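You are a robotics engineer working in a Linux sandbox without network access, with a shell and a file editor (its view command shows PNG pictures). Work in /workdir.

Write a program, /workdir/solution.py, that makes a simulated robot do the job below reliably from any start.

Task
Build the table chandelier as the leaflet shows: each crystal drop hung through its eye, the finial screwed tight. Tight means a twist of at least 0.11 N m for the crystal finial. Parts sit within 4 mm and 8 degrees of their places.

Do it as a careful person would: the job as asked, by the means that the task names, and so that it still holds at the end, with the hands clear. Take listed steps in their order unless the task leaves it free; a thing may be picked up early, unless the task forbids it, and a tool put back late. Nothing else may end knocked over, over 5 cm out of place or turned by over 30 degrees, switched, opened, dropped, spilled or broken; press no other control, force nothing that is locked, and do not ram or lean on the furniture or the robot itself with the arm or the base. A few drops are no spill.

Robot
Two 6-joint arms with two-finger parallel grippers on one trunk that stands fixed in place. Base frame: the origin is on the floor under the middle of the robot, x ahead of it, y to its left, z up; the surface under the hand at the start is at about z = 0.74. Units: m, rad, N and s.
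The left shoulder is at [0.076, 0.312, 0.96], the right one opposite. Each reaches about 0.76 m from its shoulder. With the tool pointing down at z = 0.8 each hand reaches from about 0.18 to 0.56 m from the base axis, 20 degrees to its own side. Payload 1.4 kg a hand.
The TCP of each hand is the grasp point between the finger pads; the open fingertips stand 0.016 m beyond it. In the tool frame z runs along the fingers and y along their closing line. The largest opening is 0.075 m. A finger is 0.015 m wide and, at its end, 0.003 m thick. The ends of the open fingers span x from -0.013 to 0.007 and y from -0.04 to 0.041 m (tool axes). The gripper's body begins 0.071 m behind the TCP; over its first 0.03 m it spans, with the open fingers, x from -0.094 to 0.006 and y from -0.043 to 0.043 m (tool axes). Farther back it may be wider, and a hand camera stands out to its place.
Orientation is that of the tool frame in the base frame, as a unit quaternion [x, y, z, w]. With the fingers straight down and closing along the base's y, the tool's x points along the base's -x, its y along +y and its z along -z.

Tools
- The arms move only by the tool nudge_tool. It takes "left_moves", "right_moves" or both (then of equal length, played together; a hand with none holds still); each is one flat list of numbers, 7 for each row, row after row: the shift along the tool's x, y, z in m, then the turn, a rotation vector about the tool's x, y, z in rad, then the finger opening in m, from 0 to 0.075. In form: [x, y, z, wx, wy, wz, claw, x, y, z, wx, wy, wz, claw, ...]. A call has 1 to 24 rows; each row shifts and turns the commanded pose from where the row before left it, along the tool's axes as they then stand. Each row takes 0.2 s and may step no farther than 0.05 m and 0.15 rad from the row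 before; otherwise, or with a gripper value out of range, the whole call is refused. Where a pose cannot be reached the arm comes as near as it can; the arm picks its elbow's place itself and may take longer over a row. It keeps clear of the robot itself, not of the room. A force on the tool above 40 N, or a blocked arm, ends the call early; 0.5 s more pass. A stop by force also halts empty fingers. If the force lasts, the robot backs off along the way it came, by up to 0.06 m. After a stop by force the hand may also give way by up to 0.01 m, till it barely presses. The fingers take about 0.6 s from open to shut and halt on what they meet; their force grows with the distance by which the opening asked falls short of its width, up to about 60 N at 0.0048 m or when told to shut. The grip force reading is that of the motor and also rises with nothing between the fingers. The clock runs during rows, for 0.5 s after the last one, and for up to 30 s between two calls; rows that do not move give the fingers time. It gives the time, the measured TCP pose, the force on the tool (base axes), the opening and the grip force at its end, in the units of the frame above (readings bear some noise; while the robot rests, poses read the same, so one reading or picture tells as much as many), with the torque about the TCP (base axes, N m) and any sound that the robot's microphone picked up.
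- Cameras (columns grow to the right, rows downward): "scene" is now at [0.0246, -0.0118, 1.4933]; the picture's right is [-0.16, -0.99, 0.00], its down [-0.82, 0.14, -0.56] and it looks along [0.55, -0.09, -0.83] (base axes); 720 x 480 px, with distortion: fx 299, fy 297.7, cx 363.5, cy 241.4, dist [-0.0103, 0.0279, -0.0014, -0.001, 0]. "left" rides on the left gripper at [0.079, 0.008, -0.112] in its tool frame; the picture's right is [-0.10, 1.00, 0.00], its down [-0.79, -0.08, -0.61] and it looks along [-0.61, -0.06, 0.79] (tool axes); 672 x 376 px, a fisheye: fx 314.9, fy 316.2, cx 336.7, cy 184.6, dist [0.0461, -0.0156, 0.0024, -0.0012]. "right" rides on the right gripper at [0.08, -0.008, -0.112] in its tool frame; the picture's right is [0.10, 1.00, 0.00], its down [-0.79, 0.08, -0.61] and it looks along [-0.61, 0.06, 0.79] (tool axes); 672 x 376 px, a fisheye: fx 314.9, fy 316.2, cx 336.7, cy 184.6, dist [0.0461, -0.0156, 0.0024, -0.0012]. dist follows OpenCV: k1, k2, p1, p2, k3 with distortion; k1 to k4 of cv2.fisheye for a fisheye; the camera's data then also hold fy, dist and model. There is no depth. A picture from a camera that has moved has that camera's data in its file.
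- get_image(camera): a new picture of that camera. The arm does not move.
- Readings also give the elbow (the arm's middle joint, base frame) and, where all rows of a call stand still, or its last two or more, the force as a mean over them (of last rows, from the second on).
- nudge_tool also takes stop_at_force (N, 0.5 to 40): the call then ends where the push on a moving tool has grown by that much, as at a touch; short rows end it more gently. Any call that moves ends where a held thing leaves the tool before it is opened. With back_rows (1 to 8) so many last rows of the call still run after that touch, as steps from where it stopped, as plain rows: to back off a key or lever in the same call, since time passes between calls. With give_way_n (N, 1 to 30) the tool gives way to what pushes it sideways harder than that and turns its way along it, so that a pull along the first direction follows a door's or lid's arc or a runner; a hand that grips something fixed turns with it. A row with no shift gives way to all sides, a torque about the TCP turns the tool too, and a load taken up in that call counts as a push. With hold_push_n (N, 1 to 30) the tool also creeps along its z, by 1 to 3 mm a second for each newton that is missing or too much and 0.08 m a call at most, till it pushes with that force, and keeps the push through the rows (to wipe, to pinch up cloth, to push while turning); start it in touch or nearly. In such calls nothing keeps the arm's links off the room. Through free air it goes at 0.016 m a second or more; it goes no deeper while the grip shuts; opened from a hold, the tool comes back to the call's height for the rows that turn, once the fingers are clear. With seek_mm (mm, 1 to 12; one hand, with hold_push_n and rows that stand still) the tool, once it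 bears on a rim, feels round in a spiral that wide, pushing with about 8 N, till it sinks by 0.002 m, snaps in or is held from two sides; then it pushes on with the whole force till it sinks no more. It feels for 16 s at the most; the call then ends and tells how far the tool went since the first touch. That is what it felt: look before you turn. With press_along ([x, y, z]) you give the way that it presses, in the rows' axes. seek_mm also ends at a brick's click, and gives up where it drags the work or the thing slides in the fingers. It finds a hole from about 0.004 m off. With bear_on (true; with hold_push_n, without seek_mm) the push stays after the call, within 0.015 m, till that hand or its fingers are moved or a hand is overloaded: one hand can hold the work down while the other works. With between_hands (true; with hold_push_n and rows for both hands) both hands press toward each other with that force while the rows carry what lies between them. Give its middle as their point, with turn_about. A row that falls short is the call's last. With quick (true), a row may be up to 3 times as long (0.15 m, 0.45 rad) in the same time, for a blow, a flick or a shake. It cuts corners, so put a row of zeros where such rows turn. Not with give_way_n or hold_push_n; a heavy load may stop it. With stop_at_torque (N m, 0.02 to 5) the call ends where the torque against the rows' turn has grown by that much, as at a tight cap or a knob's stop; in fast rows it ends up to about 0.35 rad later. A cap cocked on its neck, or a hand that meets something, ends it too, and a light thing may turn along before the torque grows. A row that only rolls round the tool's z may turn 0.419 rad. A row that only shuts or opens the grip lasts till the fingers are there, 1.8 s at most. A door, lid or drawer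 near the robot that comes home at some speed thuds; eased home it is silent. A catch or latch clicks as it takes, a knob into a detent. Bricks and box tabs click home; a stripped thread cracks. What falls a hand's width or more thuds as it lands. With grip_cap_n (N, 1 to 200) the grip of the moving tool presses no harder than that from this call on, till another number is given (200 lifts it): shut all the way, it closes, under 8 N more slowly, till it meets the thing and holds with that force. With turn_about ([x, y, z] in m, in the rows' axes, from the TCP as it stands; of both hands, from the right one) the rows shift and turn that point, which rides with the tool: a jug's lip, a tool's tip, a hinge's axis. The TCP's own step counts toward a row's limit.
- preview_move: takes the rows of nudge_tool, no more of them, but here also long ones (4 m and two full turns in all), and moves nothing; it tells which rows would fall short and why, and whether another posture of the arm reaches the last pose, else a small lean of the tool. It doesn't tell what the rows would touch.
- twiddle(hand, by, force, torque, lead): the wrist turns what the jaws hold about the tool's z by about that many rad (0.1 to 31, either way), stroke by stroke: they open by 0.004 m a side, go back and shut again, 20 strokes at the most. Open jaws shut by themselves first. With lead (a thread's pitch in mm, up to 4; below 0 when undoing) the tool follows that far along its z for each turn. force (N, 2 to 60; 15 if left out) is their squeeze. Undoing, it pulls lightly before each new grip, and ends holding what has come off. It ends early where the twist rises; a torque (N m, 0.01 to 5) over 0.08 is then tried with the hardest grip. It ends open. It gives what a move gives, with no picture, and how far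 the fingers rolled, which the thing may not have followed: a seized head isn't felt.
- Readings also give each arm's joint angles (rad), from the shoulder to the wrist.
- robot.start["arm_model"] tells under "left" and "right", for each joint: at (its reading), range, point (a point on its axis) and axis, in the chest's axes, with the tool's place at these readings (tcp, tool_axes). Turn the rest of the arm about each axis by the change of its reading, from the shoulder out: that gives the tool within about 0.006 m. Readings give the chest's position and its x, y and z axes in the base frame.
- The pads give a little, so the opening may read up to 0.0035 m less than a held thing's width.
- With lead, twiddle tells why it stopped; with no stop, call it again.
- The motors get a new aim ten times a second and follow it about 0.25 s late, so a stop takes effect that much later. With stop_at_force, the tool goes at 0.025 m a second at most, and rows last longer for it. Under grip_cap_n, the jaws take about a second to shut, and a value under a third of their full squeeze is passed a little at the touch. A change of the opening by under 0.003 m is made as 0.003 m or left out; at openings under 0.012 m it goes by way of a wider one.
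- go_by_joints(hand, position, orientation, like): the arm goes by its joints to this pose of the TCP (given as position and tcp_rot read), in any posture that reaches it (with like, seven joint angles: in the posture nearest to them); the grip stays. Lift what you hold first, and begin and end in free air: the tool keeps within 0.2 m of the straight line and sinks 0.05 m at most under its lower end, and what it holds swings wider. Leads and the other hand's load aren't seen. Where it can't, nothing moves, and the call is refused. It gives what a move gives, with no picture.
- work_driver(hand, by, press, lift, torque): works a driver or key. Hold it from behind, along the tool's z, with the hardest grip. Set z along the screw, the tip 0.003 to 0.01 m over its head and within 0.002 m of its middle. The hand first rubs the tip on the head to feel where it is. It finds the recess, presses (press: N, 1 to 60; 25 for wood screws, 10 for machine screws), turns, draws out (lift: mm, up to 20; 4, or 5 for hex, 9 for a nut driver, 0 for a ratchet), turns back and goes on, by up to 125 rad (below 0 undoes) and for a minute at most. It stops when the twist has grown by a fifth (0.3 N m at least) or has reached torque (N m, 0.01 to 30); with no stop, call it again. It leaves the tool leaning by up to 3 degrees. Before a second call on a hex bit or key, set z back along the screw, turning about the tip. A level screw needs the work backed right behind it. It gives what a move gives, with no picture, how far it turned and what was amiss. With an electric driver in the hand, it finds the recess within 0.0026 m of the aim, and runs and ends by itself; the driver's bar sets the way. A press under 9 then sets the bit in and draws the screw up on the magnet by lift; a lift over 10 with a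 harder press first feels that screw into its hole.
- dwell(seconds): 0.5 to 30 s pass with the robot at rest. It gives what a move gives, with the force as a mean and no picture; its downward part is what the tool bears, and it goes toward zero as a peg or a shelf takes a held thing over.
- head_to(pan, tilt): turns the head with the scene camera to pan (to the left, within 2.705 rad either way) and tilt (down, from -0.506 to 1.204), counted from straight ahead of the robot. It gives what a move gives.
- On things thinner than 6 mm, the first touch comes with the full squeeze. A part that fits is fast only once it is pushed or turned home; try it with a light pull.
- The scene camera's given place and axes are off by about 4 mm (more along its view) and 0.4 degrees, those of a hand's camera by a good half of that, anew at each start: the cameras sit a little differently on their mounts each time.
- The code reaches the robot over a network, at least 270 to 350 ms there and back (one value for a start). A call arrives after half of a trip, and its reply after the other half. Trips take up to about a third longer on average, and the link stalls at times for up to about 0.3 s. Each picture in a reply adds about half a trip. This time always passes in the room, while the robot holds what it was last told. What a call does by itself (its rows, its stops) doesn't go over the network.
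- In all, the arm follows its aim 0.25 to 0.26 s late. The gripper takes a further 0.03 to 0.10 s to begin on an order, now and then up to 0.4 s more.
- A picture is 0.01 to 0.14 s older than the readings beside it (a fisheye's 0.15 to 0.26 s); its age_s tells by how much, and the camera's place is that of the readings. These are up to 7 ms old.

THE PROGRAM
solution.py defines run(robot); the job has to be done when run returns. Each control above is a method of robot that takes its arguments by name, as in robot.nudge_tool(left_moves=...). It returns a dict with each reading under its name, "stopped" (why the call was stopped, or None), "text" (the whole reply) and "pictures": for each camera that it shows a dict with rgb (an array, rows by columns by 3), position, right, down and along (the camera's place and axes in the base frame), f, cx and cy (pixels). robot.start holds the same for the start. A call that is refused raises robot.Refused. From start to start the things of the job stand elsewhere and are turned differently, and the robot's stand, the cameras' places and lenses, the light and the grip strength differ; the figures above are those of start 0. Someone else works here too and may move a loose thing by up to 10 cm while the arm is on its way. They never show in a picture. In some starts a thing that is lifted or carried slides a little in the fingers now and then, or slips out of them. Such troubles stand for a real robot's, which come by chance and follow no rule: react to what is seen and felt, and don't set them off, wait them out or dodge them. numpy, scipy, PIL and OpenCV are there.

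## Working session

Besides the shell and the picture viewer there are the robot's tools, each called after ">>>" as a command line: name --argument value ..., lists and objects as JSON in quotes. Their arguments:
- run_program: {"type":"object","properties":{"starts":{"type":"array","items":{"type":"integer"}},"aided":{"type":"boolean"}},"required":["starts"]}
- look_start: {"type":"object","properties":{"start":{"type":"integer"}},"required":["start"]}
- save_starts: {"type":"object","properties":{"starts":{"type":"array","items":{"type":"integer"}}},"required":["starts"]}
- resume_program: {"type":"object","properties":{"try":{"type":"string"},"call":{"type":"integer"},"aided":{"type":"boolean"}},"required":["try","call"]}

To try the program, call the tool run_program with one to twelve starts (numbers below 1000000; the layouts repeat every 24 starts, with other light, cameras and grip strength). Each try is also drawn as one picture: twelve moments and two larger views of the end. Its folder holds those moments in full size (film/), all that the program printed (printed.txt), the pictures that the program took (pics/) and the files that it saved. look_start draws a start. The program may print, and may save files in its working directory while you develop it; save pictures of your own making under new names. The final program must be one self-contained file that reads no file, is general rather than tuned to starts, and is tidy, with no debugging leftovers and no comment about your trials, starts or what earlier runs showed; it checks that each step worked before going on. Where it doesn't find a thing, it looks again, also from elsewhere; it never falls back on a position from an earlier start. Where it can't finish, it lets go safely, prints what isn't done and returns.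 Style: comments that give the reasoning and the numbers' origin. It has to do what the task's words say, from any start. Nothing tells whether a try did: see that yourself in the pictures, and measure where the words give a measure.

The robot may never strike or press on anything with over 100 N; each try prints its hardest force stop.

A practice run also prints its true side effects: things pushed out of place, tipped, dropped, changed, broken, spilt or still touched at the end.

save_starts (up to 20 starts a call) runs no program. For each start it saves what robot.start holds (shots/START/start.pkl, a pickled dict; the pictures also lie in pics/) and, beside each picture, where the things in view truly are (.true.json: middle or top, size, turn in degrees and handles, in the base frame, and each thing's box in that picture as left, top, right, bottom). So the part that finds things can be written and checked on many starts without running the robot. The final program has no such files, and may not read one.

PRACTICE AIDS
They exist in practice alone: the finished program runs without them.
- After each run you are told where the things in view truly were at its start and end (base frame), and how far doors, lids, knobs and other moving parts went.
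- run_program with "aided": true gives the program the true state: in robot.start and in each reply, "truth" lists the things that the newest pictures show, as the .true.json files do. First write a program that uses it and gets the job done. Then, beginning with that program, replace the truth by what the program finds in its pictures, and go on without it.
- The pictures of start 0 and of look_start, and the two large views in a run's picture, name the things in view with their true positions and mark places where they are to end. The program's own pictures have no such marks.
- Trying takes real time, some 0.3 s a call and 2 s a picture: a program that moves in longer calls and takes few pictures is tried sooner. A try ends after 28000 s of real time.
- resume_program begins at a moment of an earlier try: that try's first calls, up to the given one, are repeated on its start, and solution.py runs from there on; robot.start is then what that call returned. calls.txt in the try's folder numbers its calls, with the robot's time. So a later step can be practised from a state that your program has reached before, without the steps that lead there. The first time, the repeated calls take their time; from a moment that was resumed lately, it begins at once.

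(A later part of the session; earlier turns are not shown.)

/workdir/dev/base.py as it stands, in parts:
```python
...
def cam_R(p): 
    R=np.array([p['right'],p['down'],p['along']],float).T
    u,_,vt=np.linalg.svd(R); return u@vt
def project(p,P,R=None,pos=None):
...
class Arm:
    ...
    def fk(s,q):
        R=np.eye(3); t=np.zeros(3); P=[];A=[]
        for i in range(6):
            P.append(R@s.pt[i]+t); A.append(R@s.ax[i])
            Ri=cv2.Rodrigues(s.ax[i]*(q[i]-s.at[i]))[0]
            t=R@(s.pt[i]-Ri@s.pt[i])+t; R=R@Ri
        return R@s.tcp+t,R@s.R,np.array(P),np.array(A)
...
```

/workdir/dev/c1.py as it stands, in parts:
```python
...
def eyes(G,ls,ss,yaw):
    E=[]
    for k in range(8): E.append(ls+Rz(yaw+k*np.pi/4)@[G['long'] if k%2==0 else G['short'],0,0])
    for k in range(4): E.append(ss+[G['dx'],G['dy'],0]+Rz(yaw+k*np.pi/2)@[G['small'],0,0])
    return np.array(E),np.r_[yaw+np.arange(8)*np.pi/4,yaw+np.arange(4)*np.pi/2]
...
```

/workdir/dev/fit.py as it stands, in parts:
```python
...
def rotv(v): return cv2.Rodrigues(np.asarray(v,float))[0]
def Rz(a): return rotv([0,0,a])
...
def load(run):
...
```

```bash
cd /workdir/dev; cat > c2.py <<'E'
from fit import *
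import c1
np.set_printoptions(linewidth=200,suppress=True,precision=2)
def data(run,h='right'):
    st,V,F,ls,ss=pickle.load(open(f'/workdir/dev/cal_{run}_{h}.pkl','rb'))
    a=Arm(st['arm_model'][h],np.array(st['chest position'])); D=[]; qp=None
    yaw=np.arctan2(*(ls-ss)[[1,0]])+np.arctan2(18,130)-np.pi/4
    E,_=c1.eyes(c1.G0,ls,ss,yaw); E[:,2]=0.75
    for (r,p),f in zip(V,F):
        q=np.array(r[h+'_joint angles'])[[0,1,3,4,5,6]]
        if qp is not None and f['cnt']>150:
            tcp,R,P,A=a.fk(q)
            # gravity torque: point masses
            ms=[(1.3,(P[1]+P[2])/2,1),(1.0,(P[2]+P[3])/2,2),(0.4,P[4],3),(0.35,P[5],4),(0.6,tcp+R@[-0.04,0,-0.08],5)]
            tau=np.array([sum(A[i]@np.cross(c-P[i],[0,0,-9.81*m]) for m,c,j in ms if j>=i) for i in range(6)])
            D.append(dict(q=q,dq=q-qp,P=P,A=A,tau=tau,p=p,f=f,uv=project(p,E,f['R'],f['pos']),tcp=tcp,R=R))
        qp=q
    return D,E
def pose(d,delta,m):
    R=cam_R(d['p']); pos=np.array(d['p']['position'])
    pos=pos+R@m[3:]; R=R@rotv(m[:3])
    for i in range(5,-1,-1):
        Ri=rotv(d['A'][i]*delta[i]); R=Ri@R; pos=d['P'][i]+Ri@(pos-d['P'][i])
    return R,pos
def fit(D,E,feats,show=True):
    nf=len(feats); c=E.mean(0)
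    def un(x,d): return sum(x[12+6*j:18+6*j]*f(d) for j,f in enumerate(feats))
    def res(x):
        W=(E-c)@Rz(x[9]).T*(1+x[10])+c+x[6:9]
        return np.r_[np.concatenate([(project(d['p'],W,*pose(d,un(x,d),x[:6]))-d['uv']).ravel() for d in D]),x[:3]/0.005,x[3:6]/0.003,x[6:9]/0.0005,x[9]/0.005,(x[10]+0.0065)/0.002,x[11],x[12:]/0.1]
    o=least_squares(res,np.zeros(12+6*nf),x_scale=0.01); x=o.x
    r=o.fun[:len(D)*24]
    er=np.array([Rot.from_matrix(pose(d,un(x,d),x[:6])[0]@d['f']['R'].T).as_rotvec(degrees=True) for d in D])
    print('  rms px %.2f'%np.sqrt(np.mean(r**2)),'rot',er.std(0),'mount',np.degrees(x[:3]),x[3:6]*1e3,'obj',x[6:11]*1e3)
    if show:
        for j in range(nf): print('     ',j,x[12+6*j:18+6*j]*1e3)
    return x,r
if __name__=='__main__':
  one=lambda d:np.ones(6); tau=lambda d:d['tau']; st=lambda d:np.tanh(d['tau']/0.05); sd=lambda d:np.sign(d['dq'])
  s1=lambda d:np.sin(d['q']); c1_=lambda d:np.cos(d['q']); lin=lambda d:d['q']
  for run in ('008_start6','008_start9','008_start14'):
    D,E=data(run); print(run,'tau',np.mean([d['tau'] for d in D],0),np.std([d['tau'] for d in D],0))
    for name,fs in (('off',[one]),('off+tau',[one,tau]),('off+dir',[one,sd]),('off+tau+dir',[one,tau,sd]),('off+tau+sgn+dir',[one,tau,st,sd]),('all+lin',[one,tau,st,sd,lin])):
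        print(' ',name,end=''); fit(D,E,fs,len(fs)>=4)
E
time python3 c2.py
```

```text
008_start6 tau [ 0.    8.15  4.83  0.43 -0.03 -0.  ] [0.   1.87 0.16 0.24 0.17 0.  ]
  off  rms px 0.77 rot [0.17 0.17 0.13] mount [-0.14  0.21  0.19] [ 0.16  0.63 -1.79] obj [-5.59 -0.58  0.75 -3.38 -0.14]
  off+tau  rms px 0.68 rot [0.15 0.18 0.13] mount [-0.13  0.19  0.13] [ 0.38  0.13 -0.76] obj [-2.37 -0.16 -0.03 -5.52 -0.66]
  off+dir  rms px 0.62 rot [0.19 0.13 0.1 ] mount [-0.1   0.14  0.12] [ 0.52  1.18 -1.84] obj [-4.54 -0.45  0.96 -3.64 -0.68]
  off+tau+dir  rms px 0.52 rot [0.15 0.15 0.12] mount [-0.12  0.13  0.06] [ 0.73  0.66 -1.01] obj [-1.75 -0.09  0.19 -5.42 -2.29]
  off+tau+sgn+dir  rms px 0.47 rot [0.15 0.15 0.12] mount [-0.13  0.07  0.03] [ 1.04  0.84 -1.54] obj [-1.55 -0.04  0.05 -6.59 -1.84]
      0 [-4.17 11.1  -5.86 -5.76  1.67 32.94]
      1 [ -0.    -0.66   2.02   4.09 -14.64  -0.39]
      2 [-0.   11.1  -5.86 13.18  0.22 -6.08]
      3 [-2.23 -0.91  0.09 -0.09 -2.02 -1.69]
  all+lin  rms px 0.44 rot [0.14 0.18 0.12] mount [-0.23  0.13  0.1 ] [ 0.7   0.33 -0.85] obj [-0.63  0.05  0.06 -5.68 -3.65]
      0 [-3.48  0.75 -3.46 -9.61 49.17 32.11]
      1 [  0.     4.07  -2.12  15.5  -63.56  -0.89]
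      2 [  0.     0.75  -3.46   9.42   0.68 -16.18]
      3 [-2.1  -0.97 -0.07 -0.13 -1.81 -1.19]
      4 [ -4.15 -28.72   4.17   8.6  -29.94  -1.14]
008_start9 tau [ 0.    6.4   4.78  0.44  0.02 -0.  ] [0.   2.36 0.25 0.28 0.16 0.  ]
  off  rms px 0.84 rot [0.24 0.2  0.13] mount [ 0.13 -0.1  -0.09] [-0.67  4.    0.53] obj [-8.02 -2.17  2.72  1.86 -0.07]
  off+tau  rms px 0.79 rot [0.19 0.3  0.13] mount [-0.07 -0.15 -0.11] [-0.35  0.74  2.9 ] obj [-3.36 -0.87  0.5  -0.83  1.86]
  off+dir  rms px 0.71 rot [0.23 0.18 0.12] mount [ 0.11 -0.12 -0.09] [-0.7   4.48 -0.11] obj [-7.18 -1.95  2.78  1.87 -0.74]
  off+tau+dir  rms px 0.64 rot [0.17 0.29 0.12] mount [-0.1  -0.17 -0.12] [-0.28  1.59  1.79] obj [-2.92 -0.76  0.55 -0.47  0.26]
  off+tau+sgn+dir  rms px 0.59 rot [0.18 0.34 0.12] mount [-0.25 -0.17 -0.13] [-0.17  0.36  2.02] obj [-2.05 -0.52  0.45 -0.85  0.17]
      0 [ -3.9   16.22  -6.98  16.83  17.91 -14.21]
      1 [ 0.   -1.58  1.24  6.34 -7.75 -0.19]
      2 [ 0.   16.22 -6.98  3.23 -0.1  -2.81]
      3 [-2.65 -0.87 -0.03  0.09 -2.18 -0.93]
  all+lin  rms px 0.54 rot [0.19 0.33 0.11] mount [-0.29 -0.12 -0.1 ] [-0.5  -0.48  3.55] obj [-1.23 -0.3   0.36 -0.85 -1.36]
      0 [ -3.06  -9.82   5.3  -10.81  70.2  -14.16]
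      1 [ -0.     8.48  -9.07  35.32 -59.97  -1.  ]
      2 [  0.    -9.82   5.3    0.28   0.64 -18.76]
      3 [-2.51 -0.93 -0.15 -0.26 -1.9  -0.38]
      4 [ -3.89 -58.81  10.36  27.4  -33.53  -1.48]
008_start14 tau [ 0.    7.95  4.81  0.41 -0.01 -0.  ] [0.   1.84 0.18 0.24 0.16 0.  ]
  off  rms px 1.01 rot [0.14 0.16 0.16] mount [-0.06  0.28  0.07] [-0.46  1.87 -4.01] obj [-8.27 -1.91  3.27  4.36 -0.4 ]
  off+tau  rms px 0.88 rot [0.13 0.33 0.15] mount [-0.32  0.18 -0.03] [ 0.17 -2.07 -0.8 ] obj [-3.   -0.69  0.14  1.34  0.42]
  off+dir  rms px 0.87 rot [0.15 0.16 0.11] mount [-0.01  0.19  0.01] [-0.16  2.12 -3.61] obj [-7.04 -1.61  3.09  3.06 -1.28]
  off+tau+dir  rms px 0.70 rot [0.17 0.32 0.13] mount [-0.26  0.08 -0.08] [ 0.69 -1.21 -0.98] obj [-2.15 -0.49  0.43  0.62 -2.16]
  off+tau+sgn+dir  rms px 0.66 rot [0.19 0.31 0.14] mount [-0.22  0.02 -0.14] [ 0.99 -0.49 -1.96] obj [-2.2  -0.47  0.24 -0.56 -1.11]
      0 [ 12.23  20.66 -19.62  24.69  30.37 -73.3 ]
      1 [ -0.    -1.5    3.88   7.06 -10.02  -0.54]
      2 [ -0.    20.66 -19.62   7.17   0.23  -9.03]
      3 [-3.06 -1.1   0.24 -0.12 -3.17 -2.4 ]
  all+lin  rms px 0.61 rot [0.19 0.31 0.13] mount [-0.43  0.09 -0.05] [ 0.56 -2.03 -0.65] obj [-0.95 -0.21  0.18  0.23 -2.23]
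      0 [ 13.02  -2.26 -23.02  21.33 112.74 -74.13]
      1 [ -0.     7.95  -2.04  22.24 -92.56  -0.83]
      2 [ -0.    -2.26 -23.02   4.75   0.48 -14.93]
      3 [-2.95 -1.06  0.06 -0.17 -2.93 -1.7 ]
      4 [ -2.68 -52.85  11.48  14.04 -52.15  -0.57]
real	0m13.587s
user	0m23.390s
sys	0m0.036s
```

```bash
cd /workdir
cd dev; cat > c3.py <<'E'
from fit import *
np.set_printoptions(linewidth=200,suppress=True,precision=1)
for run in ('008_start6','008_start14'):
  L=pickle.load(open(f'/workdir/runs/{run}/log.pkl','rb')); st=L[0][2]
  for h in ('right','left'):
    a=Arm(st['arm_model'][h],np.array(st['chest position']))
    p=np.array(st[h+'_position']); R=Rot.from_quat(st[h+'_tcp_rot']).as_matrix(); fk=[];out=[];texts=set()
    moved=False
    for name,k,r in L[1:]:
        if name=='nudge_tool' and h+'_moves' in k:
            for row in np.reshape(k[h+'_moves'],(-1,7)): p=p+R@row[:3]; R=R@rotv(row[3:6])
            moved=True
            for l in r['text'].split('\n'):
                if not l.startswith(('left','right','t:','chest','head')): texts.add(l[:200])
        if name=='dwell' and moved:
            moved=False
            q=np.array(r[h+'_joint angles'])[[0,1,3,4,5,6]]; pp,RR,_,_=a.fk(q)
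            Rm=Rot.from_quat(r[h+'_tcp_rot']).as_matrix()
            fk.append(np.r_[(pp-r[h+'_position'])*1e3,Rot.from_matrix(RR@Rm.T).as_rotvec()*1e3])
            out.append(np.r_[(pp-p)*1e3,Rot.from_matrix(RR@R.T).as_rotvec()*1e3])
    print(run,h,'fk err',np.mean(fk,0),np.std(fk,0),texts)
    out=np.array(out); print(np.array([out[i:i+9].mean(0) for i in range(0,len(out),9)]))
E
python3 c3.py
```

```text
008_start6 right fk err [ 0.3  0.1  0.  -0.  -0.3 -0.1] [0.2 0.3 0.3 1.  1.3 1.2] set()
[[-1.   0.4  2.6  2.4 -5.8 -1.8]
 [-0.9  0.2  0.6  6.7  2.2 -0.3]
 [-0.5  0.1  0.1 -2.6  1.9 -1.8]
 [-1.2 -0.2  0.3 -4.4  4.6 -2.4]
 [ 0.5  6.  -1.4 -4.   4.  40.8]
 [19.   6.6  6.5 -7.1 -4.3 48.1]]
008_start6 left fk err [ 0.2  0.1 -0.   0.  -0.2 -0.2] [0.2 0.2 0.3 0.8 1.2 1.1] set()
[[-1.2  0.3  0.5  2.9 -3.6 -0. ]
 [-0.7  0.5  1.3 -1.  -1.8  0. ]
 [-0.6  0.8  0.3  2.7 -1.6 -2.3]
 [-0.5  1.3 -0.7  0.7  0.3  0.6]
 [-2.1  0.   0.2 -2.8 -6.  -3.2]]
008_start14 right fk err [-0.   0.   0.1  0.  -0.5  0.4] [0.2 0.3 0.3 0.8 1.2 1.2] set()
[[-1.3 -0.3  2.1  4.  -1.4 -2.1]
 [-1.8 -0.5  0.   9.   4.4  1.4]
 [-1.8 -0.6 -0.3  1.4  5.5 -1.6]
 [-1.4 -1.3  0.6 -0.6  5.1 -1.6]
 [-2.8  5.4 -1.7  2.1 10.3 39.7]
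 [13.2  8.9  7.6  6.  -3.1 44.7]]
008_start14 left fk err [-0.  -0.   0.1 -0.3 -0.  -0.1] [0.2 0.3 0.2 0.9 1.4 1.1] set()
[[-0.5 -0.1 -0.7  3.3  4.9 -1.3]
 [-1.4  0.1  0.2 -2.   1.2  3.4]
 [-0.   0.6  0.6  2.8 -4.7 -1.8]
 [-0.3 -0.1 -0.9 -1.1  2.6  3.6]
 [-0.8  0.5  0.9  7.8 -4.5 11. ]]
```

```bash
cd /workdir; ls dev runs view | head -150; cat dev/base.py dev/exlib.py
```

```text
dev:
base.py
c1.py
c2.py
c3.py
cal_008_start14_right.pkl
cal_008_start6_right.pkl
cal_008_start9_right.pkl
crop.py
e1.py
e2.py
e3.py
e4.py
exlib.py
fit.py
mont.py
t1.py
tile.py

runs:
002_start1
004_start2
005_start19
005_start2
006_start0
006_start1
006_start10
006_start11
006_start2
006_start3
006_start4
006_start5
006_start6
006_start7
006_start8
006_start9
007_start12
007_start13
007_start14
007_start15
007_start16
007_start17
007_start18
007_start19
007_start20
007_start21
007_start22
007_start23
008_start14
008_start6
008_start9

view:
a.png
b.png
m0.png
m1.png
import numpy as np, cv2, pickle, json, os, time
from scipy.spatial.transform import Rotation as Rot
def unit(v):
    v=np.asarray(v,float); return v/np.linalg.norm(v)
def cam_R(p): 
    R=np.array([p['right'],p['down'],p['along']],float).T
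    u,_,vt=np.linalg.svd(R); return u@vt
def project(p,P,R=None,pos=None):
    R=cam_R(p) if R is None else R
    pos=np.asarray(p['position']) if pos is None else pos
    c=(np.atleast_2d(P)-pos)@R
    d=p['dist']
    if p['model']=='fisheye':
        r=np.hypot(c[:,0],c[:,1]); th=np.arctan2(r,c[:,2]); t2=th*th
        s=th*(1+t2*(d[0]+t2*(d[1]+t2*(d[2]+t2*d[3]))))/np.maximum(r,1e-12)
        x,y=c[:,0]*s,c[:,1]*s
    else:
        a,b=c[:,0]/c[:,2],c[:,1]/c[:,2]; r2=a*a+b*b
        k=1+r2*(d[0]+r2*(d[1]+r2*d[4]))
        x=a*k+2*d[2]*a*b+d[3]*(r2+2*a*a); y=b*k+d[2]*(r2+2*b*b)+2*d[3]*a*b
    return np.c_[p['f']*x+p['cx'],p['fy']*y+p['cy']]
def rays_cam(p,uv):
    uv=np.atleast_2d(np.asarray(uv,float)); d=p['dist']
    x=(uv[:,0]-p['cx'])/p['f']; y=(uv[:,1]-p['cy'])/p['fy']
    if p['model']=='fisheye':
        r=np.hypot(x,y); th=r.copy()
        for _ in range(12):
            t2=th*th; th=r/(1+t2*(d[0]+t2*(d[1]+t2*(d[2]+t2*d[3]))))
        s=np.sin(th)/np.maximum(r,1e-12)
        return np.c_[x*s,y*s,np.cos(th)]
    a,b=x.copy(),y.copy()
    for _ in range(12):
        r2=a*a+b*b; k=1+r2*(d[0]+r2*(d[1]+r2*d[4]))
        a,b=(x-2*d[2]*a*b-d[3]*(r2+2*a*a))/k,(y-d[2]*(r2+2*b*b)-2*d[3]*a*b)/k
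    v=np.c_[a,b,np.ones_like(a)]
    return v/np.linalg.norm(v,axis=1,keepdims=True)
def rays(p,uv): return rays_cam(p,uv)@cam_R(p).T
def on_z(p,uv,z):
    r=rays(p,uv); o=np.asarray(p['position']); return o+r*((z-o[2])/r[:,2:3])
def tool_R(yaw=0,pitch=0,roll=0):
    """fingers down; yaw about base z; pitch>0 tilts the fingers forward (away from the camera side)"""
    R0=np.diag([-1.,1,-1])
    return Rot.from_euler('z',yaw,degrees=True).as_matrix()@Rot.from_euler('y',-pitch,degrees=True).as_matrix()@Rot.from_euler('x',roll,degrees=True).as_matrix()@R0
class Arm:
    def __init__(s,model,chest):
        k=[0,1,3,4,5,6]
        s.at=np.array(model['at'])[k]; s.range=np.array(model['range'])[k]
        s.pt=np.array(model['point'])[k]+chest; s.ax=np.array([unit(model['axis'][i]) for i in k])
        s.tcp=np.array(model['tcp'])+chest
        u,_,vt=np.linalg.svd(np.array(model['tool_axes']).T); s.R=u@vt
    def fk(s,q):
        R=np.eye(3); t=np.zeros(3); P=[];A=[]
        for i in range(6):
            P.append(R@s.pt[i]+t); A.append(R@s.ax[i])
            Ri=cv2.Rodrigues(s.ax[i]*(q[i]-s.at[i]))[0]
            t=R@(s.pt[i]-Ri@s.pt[i])+t; R=R@Ri
        return R@s.tcp+t,R@s.R,np.array(P),np.array(A)
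    def ik(s,p,R,q0=None,n=60):
        q=(s.at if q0 is None else q0).copy()
        for _ in range(n):
            pp,RR,P,A=s.fk(q)
            e=np.r_[p-pp,0.3*cv2.Rodrigues(R@RR.T)[0].ravel()]
            if np.linalg.norm(e)<1e-5: break
            J=np.vstack([np.cross(A,pp-P).T,0.3*A.T])
            dq=np.linalg.solve(J.T@J+1e-5*np.eye(6),J.T@e)
            dq*=min(1,0.4/np.abs(dq).max())
            q=np.clip(q+dq,s.range[:,0],s.range[:,1])
        return q,np.linalg.norm(e)
LOG=[]
def pose_of(r,h): return np.array(r[h+'_position'],float),Rot.from_quat(r[h+'_tcp_rot']).as_matrix()
class Ex:
    def __init__(s,robot):
        s.robot=robot; s.r=robot.start
        s.cmd={h:pose_of(s.r,h) for h in ('left','right')}
        s.w={h:0.075 for h in s.cmd}
        LOG.append(('start',None,robot.start))
    def call(s,name,**k):
        t=time.time()
        r=getattr(s.robot,name)(**k); LOG.append((name,k,r))
        if 'left_position' in r: s.r=r
        return r
    def rows(s,h,p,R,step=0.04,rstep=0.13,n=1):
        p0,R0=s.cmd[h]
        rv=Rot.from_matrix(R0.T@R).as_rotvec()
        n=max(n,int(np.ceil(max(np.linalg.norm(p-p0)/step,np.linalg.norm(rv)/rstep))))
        out=[];Rc=R0
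        for i in range(n):
            out.append(list(Rc.T@(p-p0)/n)+list(rv/n)+[s.w[h]])
            Rc=Rc@Rot.from_rotvec(rv/n).as_matrix()
        s.cmd[h]=(np.array(p,float),R)
        return out
    def go(s,h,p,R,w=None,step=0.04,rstep=0.13,n=1,quiet=False,**k):
        if w is not None: s.w[h]=w
        rows=s.rows(h,np.array(p,float),R,step,rstep,n)
        for i in range(0,len(rows),24):
            r=s.call('nudge_tool',**{h+'_moves':[float(x) for row in rows[i:i+24] for x in row]},**k)
        pm,Rm=pose_of(r,h)
        if not quiet: print(h,'t',r['t'],'cmd',np.round(p,4),'err mm',np.round((pm-p)*1e3,1),'deg',np.round(Rot.from_matrix(Rm@R.T).as_rotvec(degrees=True),2),'F',r[h+'_wrist_force'],'w',r[h+'_gripper_width'],r[h+'_gripper_force'],r['stopped'],list(r.get('pictures',{})))
        return r
    def pic(s,c):
        return s.call('get_image',camera=c)['pictures'][c]
def dump(): pickle.dump(LOG,open('log.pkl','wb'))
```

```bash
cd /workdir; cat dev/fit.py dev/c1.py dev/c2.py dev/tile.py dev/crop.py
```

```text
import sys; sys.path.insert(0,'/workdir/dev')
from base import *
from scipy.optimize import least_squares
def rotv(v): return cv2.Rodrigues(np.asarray(v,float))[0]
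def Rz(a): return rotv([0,0,a])
def samp(img,uv):
    uv=np.asarray(uv,np.float32); sh=uv.shape[:-1]; u=uv.reshape(-1,2); n=len(u); m=-n%1000
    u=np.vstack([u,np.zeros((m,2),np.float32)]).reshape(-1,1000,2)
    o=cv2.remap(img,u,None,cv2.INTER_LINEAR,borderMode=cv2.BORDER_REPLICATE)
    return o.reshape(n+m,-1)[:n].reshape(sh+img.shape[2:])
def load(run):
    L=pickle.load(open(f'/workdir/runs/{run}/log.pkl','rb')); out=[]; last=None; truth=None; prev=None
    for name,k,r in L:
        if 'left_position' in r: prev=last; last=r
        if name=='get_image':
            c=k['camera']
            if c=='scene' and truth is None: truth=r.get('truth')
            out.append(dict(cam=c,p=r['pictures'][c],r=last,truth=r.get('truth')))
    return L[0][2],out,truth
def gold(rgb):
    f=rgb.astype(np.float32); y=(f[...,0]+f[...,1])/2
    return y-f[...,2]
def edges(img,uv,nrm,L,sign=1):
    """offset along nrm (outward) of the strongest fall of img"""
    t=np.arange(-L-1,L+1.01,0.5)
    pr=samp(img,uv[:,None]+t[None,:,None]*nrm[:,None])
    g=(pr[:,:-4]-pr[:,4:])
    g=np.linalg.norm(g,axis=2) if g.ndim==3 else g*sign
    t=t[2:-2]
    k=np.clip(np.argmax(g*np.exp(-0.5*(t/(1.2*L))**2),1),1,len(t)-2); i=np.arange(len(g))
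    a,b,c=g[i,k-1],g[i,k],g[i,k+1]
    d=np.clip(0.5*(a-c)/np.minimum(a-2*b+c,-1e-6),-1,1)
    return t[k]+0.5*d,b
from fit import *
G0=dict(long=0.0765,short=0.055,small=0.0385,ro=0.0095,ri=0.0058,zt=0.004,zb=0.0,dx=0.,dy=0.)
def eyes(G,ls,ss,yaw):
    E=[]
    for k in range(8): E.append(ls+Rz(yaw+k*np.pi/4)@[G['long'] if k%2==0 else G['short'],0,0])
    for k in range(4): E.append(ss+[G['dx'],G['dy'],0]+Rz(yaw+k*np.pi/2)@[G['small'],0,0])
    return np.array(E),np.r_[yaw+np.arange(8)*np.pi/4,yaw+np.arange(4)*np.pi/2]
def outline(G,ls,ss,yaw,cam,sel=None):
    E,A=eyes(G,ls,ss,yaw); P=[];N=[]
    for e,a in zip(E,A):
        for r,sg,ph in ((G['ro'],1,np.linspace(-2.4,2.4,15)),(G['ri'],-1,np.arange(12)*np.pi/6)):
            n=np.c_[np.cos(a+ph),np.sin(a+ph),0*ph]; P.append(e+r*n); N.append(sg*n)
    P=np.vstack(P);N=np.vstack(N)
    if sel is None: sel=np.sum(N*(cam-P),1)>0
    P[:,2]=0.75+np.where(sel,G['zb'],G['zt'])
    return P,N,sel
def normals(p,P,N,R,pos):
    uv=project(p,P,R,pos); T=np.c_[-N[:,1],N[:,0],0*N[:,0]]
    t=project(p,P+1e-4*T,R,pos)-uv; n=np.c_[t[:,1],-t[:,0]]; n/=np.linalg.norm(n,axis=1,keepdims=True)
    o=project(p,P+1e-4*N,R,pos)-uv
    return uv,n*np.sign(np.sum(n*o,1))[:,None]
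def fit_view(p,G,ls,ss,yaw):
    R,pos=cam_R(p),np.array(p['position'])
    f=p['rgb'].astype(np.float32); img=gold(p['rgb'])+0.3*f.mean(2)
    img=np.sqrt(np.maximum(img,0)+5)*10
    E,A=eyes(G,ls,ss,yaw); E[:,2]=0.753
    ph=np.arange(8)*np.pi/4; c=np.c_[np.cos(ph),np.sin(ph),0*ph]
    bl=cv2.GaussianBlur(img,(0,0),1.0); best=None
    for rot in np.radians([-4,-2,0,2,4]):
        R1=R@Rz(rot)
        a=project(p,(E[:,None]+0.0077*c).reshape(-1,3),R1,pos); b=project(p,np.vstack([(E[:,None]+0.013*c).reshape(-1,3),np.repeat(E,8,0)]),R1,pos)
        sh=np.stack(np.meshgrid(np.arange(-40,41,2.),np.arange(-40,41,2.)),-1).reshape(-1,1,2)
        s=samp(bl,a+sh).mean(1)-samp(bl,b+sh).mean(1); k=s.argmax()
        if best is None or s[k]>best[0]: best=(s[k],a+sh[k],(E[:,None]+0.0077*c).reshape(-1,3))
    x=least_squares(lambda x:(project(p,best[2],rotv(x)@R,pos)-best[1]).ravel(),np.zeros(3)).x
    x=np.r_[x,0,0,0]
    for L in (4,3,2,1.5,1.5):
        R1,p1=rotv(x[:3])@R,pos+x[3:]
        P,N,sel=outline(G,ls,ss,yaw,p1); uv,n=normals(p,P,N,R1,p1)
        d,s=edges(img,uv,n,L); ok=(s>8)&(uv[:,0]>5)&(uv[:,0]<667)&(uv[:,1]>4)&(uv[:,1]<372)
        tg=uv+d[:,None]*n
        res=lambda x:np.r_[np.sum((project(p,P[ok],rotv(x[:3])@R,pos+x[3:])-tg[ok])*n[ok],1),x[3:]/0.03]
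        o=least_squares(res,x,loss='cauchy',f_scale=0.5,x_scale=0.01); x=o.x
    return dict(x=x,R=rotv(x[:3])@R,pos=pos+x[3:],tg=tg,n=n,ok=ok,sel=sel,mad=np.median(np.abs(o.fun)),cnt=int((np.abs(o.fun)<0.7).sum()))
if __name__=='__main__':
  G=dict(G0)
  for run in ('008_start6','008_start9','008_start14'):
    st,V,truth=load(run); T={t['name']:t for t in truth}
    ls=np.array(T['large star']['centre']);ss=np.array(T['small star']['centre']); yaw=np.arctan2(*(ls-ss)[[1,0]])+np.arctan2(18,130)-np.pi/4
    V=[v for v in V if v['cam']=='right'][:36]
    G['dx']=G['dy']=0
    for it in range(3):
        F=[fit_view(v['p'],G,ls,ss,yaw) for v in V]
        good=[i for i,f in enumerate(F) if f['cnt']>120]
        keys=[k for k in G if k not in('long','zb')]
        def res(z):
            g=dict(G); g.update({k:G[k]+z[i] for i,k in enumerate(keys)}); out=[]
            for i in good:
                f=F[i]; P,_,_=outline(g,ls,ss,yaw,None,f['sel']); out.append(np.sum((project(V[i]['p'],P,f['R'],f['pos'])-f['tg'])*f['n'],1)[f['ok']])
            return out
        # Schur: project out each view's pose
        z=np.zeros(len(keys)); r0=res(z); Jg=[[ (a-b)/1e-5 for a,b in zip(res(z+1e-5*np.eye(len(keys))[j]),r0)] for j in range(len(keys))]
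        H=np.zeros((len(keys),)*2); b=np.zeros(len(keys))
        for m,i in enumerate(good):
            f=F[i]; P,_,_=outline(G,ls,ss,yaw,None,f['sel']); pr=lambda x:np.sum((project(V[i]['p'],P,rotv(x[:3])@f['R'],f['pos']+x[3:]))*f['n'],1)[f['ok']]
            Jp=np.array([(pr(1e-6*e)-pr(0*e))/1e-6 for e in np.eye(6)]).T; w=1/np.sqrt(1+(r0[m]/0.5)**2)
            A=np.array([Jg[j][m] for j in range(len(keys))]).T*w[:,None]; Jp=Jp*w[:,None]; Q=np.linalg.qr(Jp)[0]
            A=A-Q@(Q.T@A); H+=A.T@A; b+=A.T@(r0[m]*w)
        z=-np.linalg.solve(H,b)
        for i,k in enumerate(keys): G[k]+=z[i]
        print(run,len(good),np.round(np.median([f['mad'] for f in F]),3),{k:round(v*1e3,2) for k,v in G.items()})
    pickle.dump((st,[(v['r'],{k:x for k,x in v['p'].items() if k!='rgb'}) for v in V],F,ls,ss),open(f'/workdir/dev/cal_{run}_right.pkl','wb'))
    print([f['cnt'] for f in F])
    print(np.round([np.r_[np.degrees(f['x'][:3]),f['x'][3:]*1e3] for f in F[:6]],1))
from fit import *
import c1
np.set_printoptions(linewidth=200,suppress=True,precision=2)
def data(run,h='right'):
    st,V,F,ls,ss=pickle.load(open(f'/workdir/dev/cal_{run}_{h}.pkl','rb'))
    a=Arm(st['arm_model'][h],np.array(st['chest position'])); D=[]; qp=None
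    yaw=np.arctan2(*(ls-ss)[[1,0]])+np.arctan2(18,130)-np.pi/4
    E,_=c1.eyes(c1.G0,ls,ss,yaw); E[:,2]=0.75
    for (r,p),f in zip(V,F):
        q=np.array(r[h+'_joint angles'])[[0,1,3,4,5,6]]
        if qp is not None and f['cnt']>150:
            tcp,R,P,A=a.fk(q)
            # gravity torque: point masses
            ms=[(1.3,(P[1]+P[2])/2,1),(1.0,(P[2]+P[3])/2,2),(0.4,P[4],3),(0.35,P[5],4),(0.6,tcp+R@[-0.04,0,-0.08],5)]
            tau=np.array([sum(A[i]@np.cross(c-P[i],[0,0,-9.81*m]) for m,c,j in ms if j>=i) for i in range(6)])
            D.append(dict(q=q,dq=q-qp,P=P,A=A,tau=tau,p=p,f=f,uv=project(p,E,f['R'],f['pos']),tcp=tcp,R=R))
        qp=q
    return D,E
def pose(d,delta,m):
    R=cam_R(d['p']); pos=np.array(d['p']['position'])
    pos=pos+R@m[3:]; R=R@rotv(m[:3])
    for i in range(5,-1,-1):
        Ri=rotv(d['A'][i]*delta[i]); R=Ri@R; pos=d['P'][i]+Ri@(pos-d['P'][i])
    return R,pos
def fit(D,E,feats,show=True):
    nf=len(feats); c=E.mean(0)
    def un(x,d): return sum(x[12+6*j:18+6*j]*f(d) for j,f in enumerate(feats))
    def res(x):
        W=(E-c)@Rz(x[9]).T*(1+x[10])+c+x[6:9]
        return np.r_[np.concatenate([(project(d['p'],W,*pose(d,un(x,d),x[:6]))-d['uv']).ravel() for d in D]),x[:3]/0.005,x[3:6]/0.003,x[6:9]/0.0005,x[9]/0.005,(x[10]+0.0065)/0.002,x[11],x[12:]/0.1]
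    o=least_squares(res,np.zeros(12+6*nf),x_scale=0.01); x=o.x
    r=o.fun[:len(D)*24]
    er=np.array([Rot.from_matrix(pose(d,un(x,d),x[:6])[0]@d['f']['R'].T).as_rotvec(degrees=True) for d in D])
    print('  rms px %.2f'%np.sqrt(np.mean(r**2)),'rot',er.std(0),'mount',np.degrees(x[:3]),x[3:6]*1e3,'obj',x[6:11]*1e3)
    if show:
        for j in range(nf): print('     ',j,x[12+6*j:18+6*j]*1e3)
    return x,r
if __name__=='__main__':
  one=lambda d:np.ones(6); tau=lambda d:d['tau']; st=lambda d:np.tanh(d['tau']/0.05); sd=lambda d:np.sign(d['dq'])
  s1=lambda d:np.sin(d['q']); c1_=lambda d:np.cos(d['q']); lin=lambda d:d['q']
  for run in ('008_start6','008_start9','008_start14'):
    D,E=data(run); print(run,'tau',np.mean([d['tau'] for d in D],0),np.std([d['tau'] for d in D],0))
    for name,fs in (('off',[one]),('off+tau',[one,tau]),('off+dir',[one,sd]),('off+tau+dir',[one,tau,sd]),('off+tau+sgn+dir',[one,tau,st,sd]),('all+lin',[one,tau,st,sd,lin])):
        print(' ',name,end=''); fit(D,E,fs,len(fs)>=4)
import sys,cv2,numpy as np
# usage: tile.py out cols scale rot180 files...
out,cols,sc,rot=sys.argv[1],int(sys.argv[2]),float(sys.argv[3]),int(sys.argv[4])
ims=[]
for f in sys.argv[5:]:
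    im=cv2.imread(f)
    if rot and im.shape[0]==376: im=im[::-1,::-1].copy()
    im=cv2.resize(im,None,fx=sc,fy=sc,interpolation=cv2.INTER_CUBIC if sc>1 else cv2.INTER_AREA)
    cv2.putText(im,f.split('/')[-1][:-4],(5,18),0,0.55,(0,255,255),1); ims.append(im)
H=max(i.shape[0] for i in ims);W=max(i.shape[1] for i in ims)
ims=[cv2.copyMakeBorder(i,0,H-i.shape[0],0,W-i.shape[1],0) for i in ims]
while len(ims)%cols: ims.append(np.zeros_like(ims[0]))
cv2.imwrite(out,np.vstack([np.hstack(ims[i:i+cols]) for i in range(0,len(ims),cols)]))
import sys,cv2,numpy as np
# usage: crop.py out cols size file:x0,y0,x1,y1 ...   (coordinates in the picture turned upright for hand cameras)
out,cols,size=sys.argv[1],int(sys.argv[2]),int(sys.argv[3]); ims=[]
for a in sys.argv[4:]:
    f,b=a.split(':'); x0,y0,x1,y1=map(int,b.split(','))
    im=cv2.imread(f)
    if im.shape[0]==376: im=im[::-1,::-1]
    im=im[y0:y1,x0:x1]; sc=size/max(im.shape[:2])
    im=cv2.resize(im,None,fx=sc,fy=sc,interpolation=cv2.INTER_CUBIC)
    cv2.putText(im,f.split('/')[-1][:-4],(5,18),0,0.55,(0,255,255),1); ims.append(im)
H=max(i.shape[0] for i in ims);W=max(i.shape[1] for i in ims)
ims=[cv2.copyMakeBorder(i,0,H-i.shape[0],0,W-i.shape[1],0) for i in ims]
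while len(ims)%cols: ims.append(np.zeros_like(ims[0]))
cv2.imwrite(out,np.vstack([np.hstack(ims[i:i+cols]) for i in range(0,len(ims),cols)]))
```

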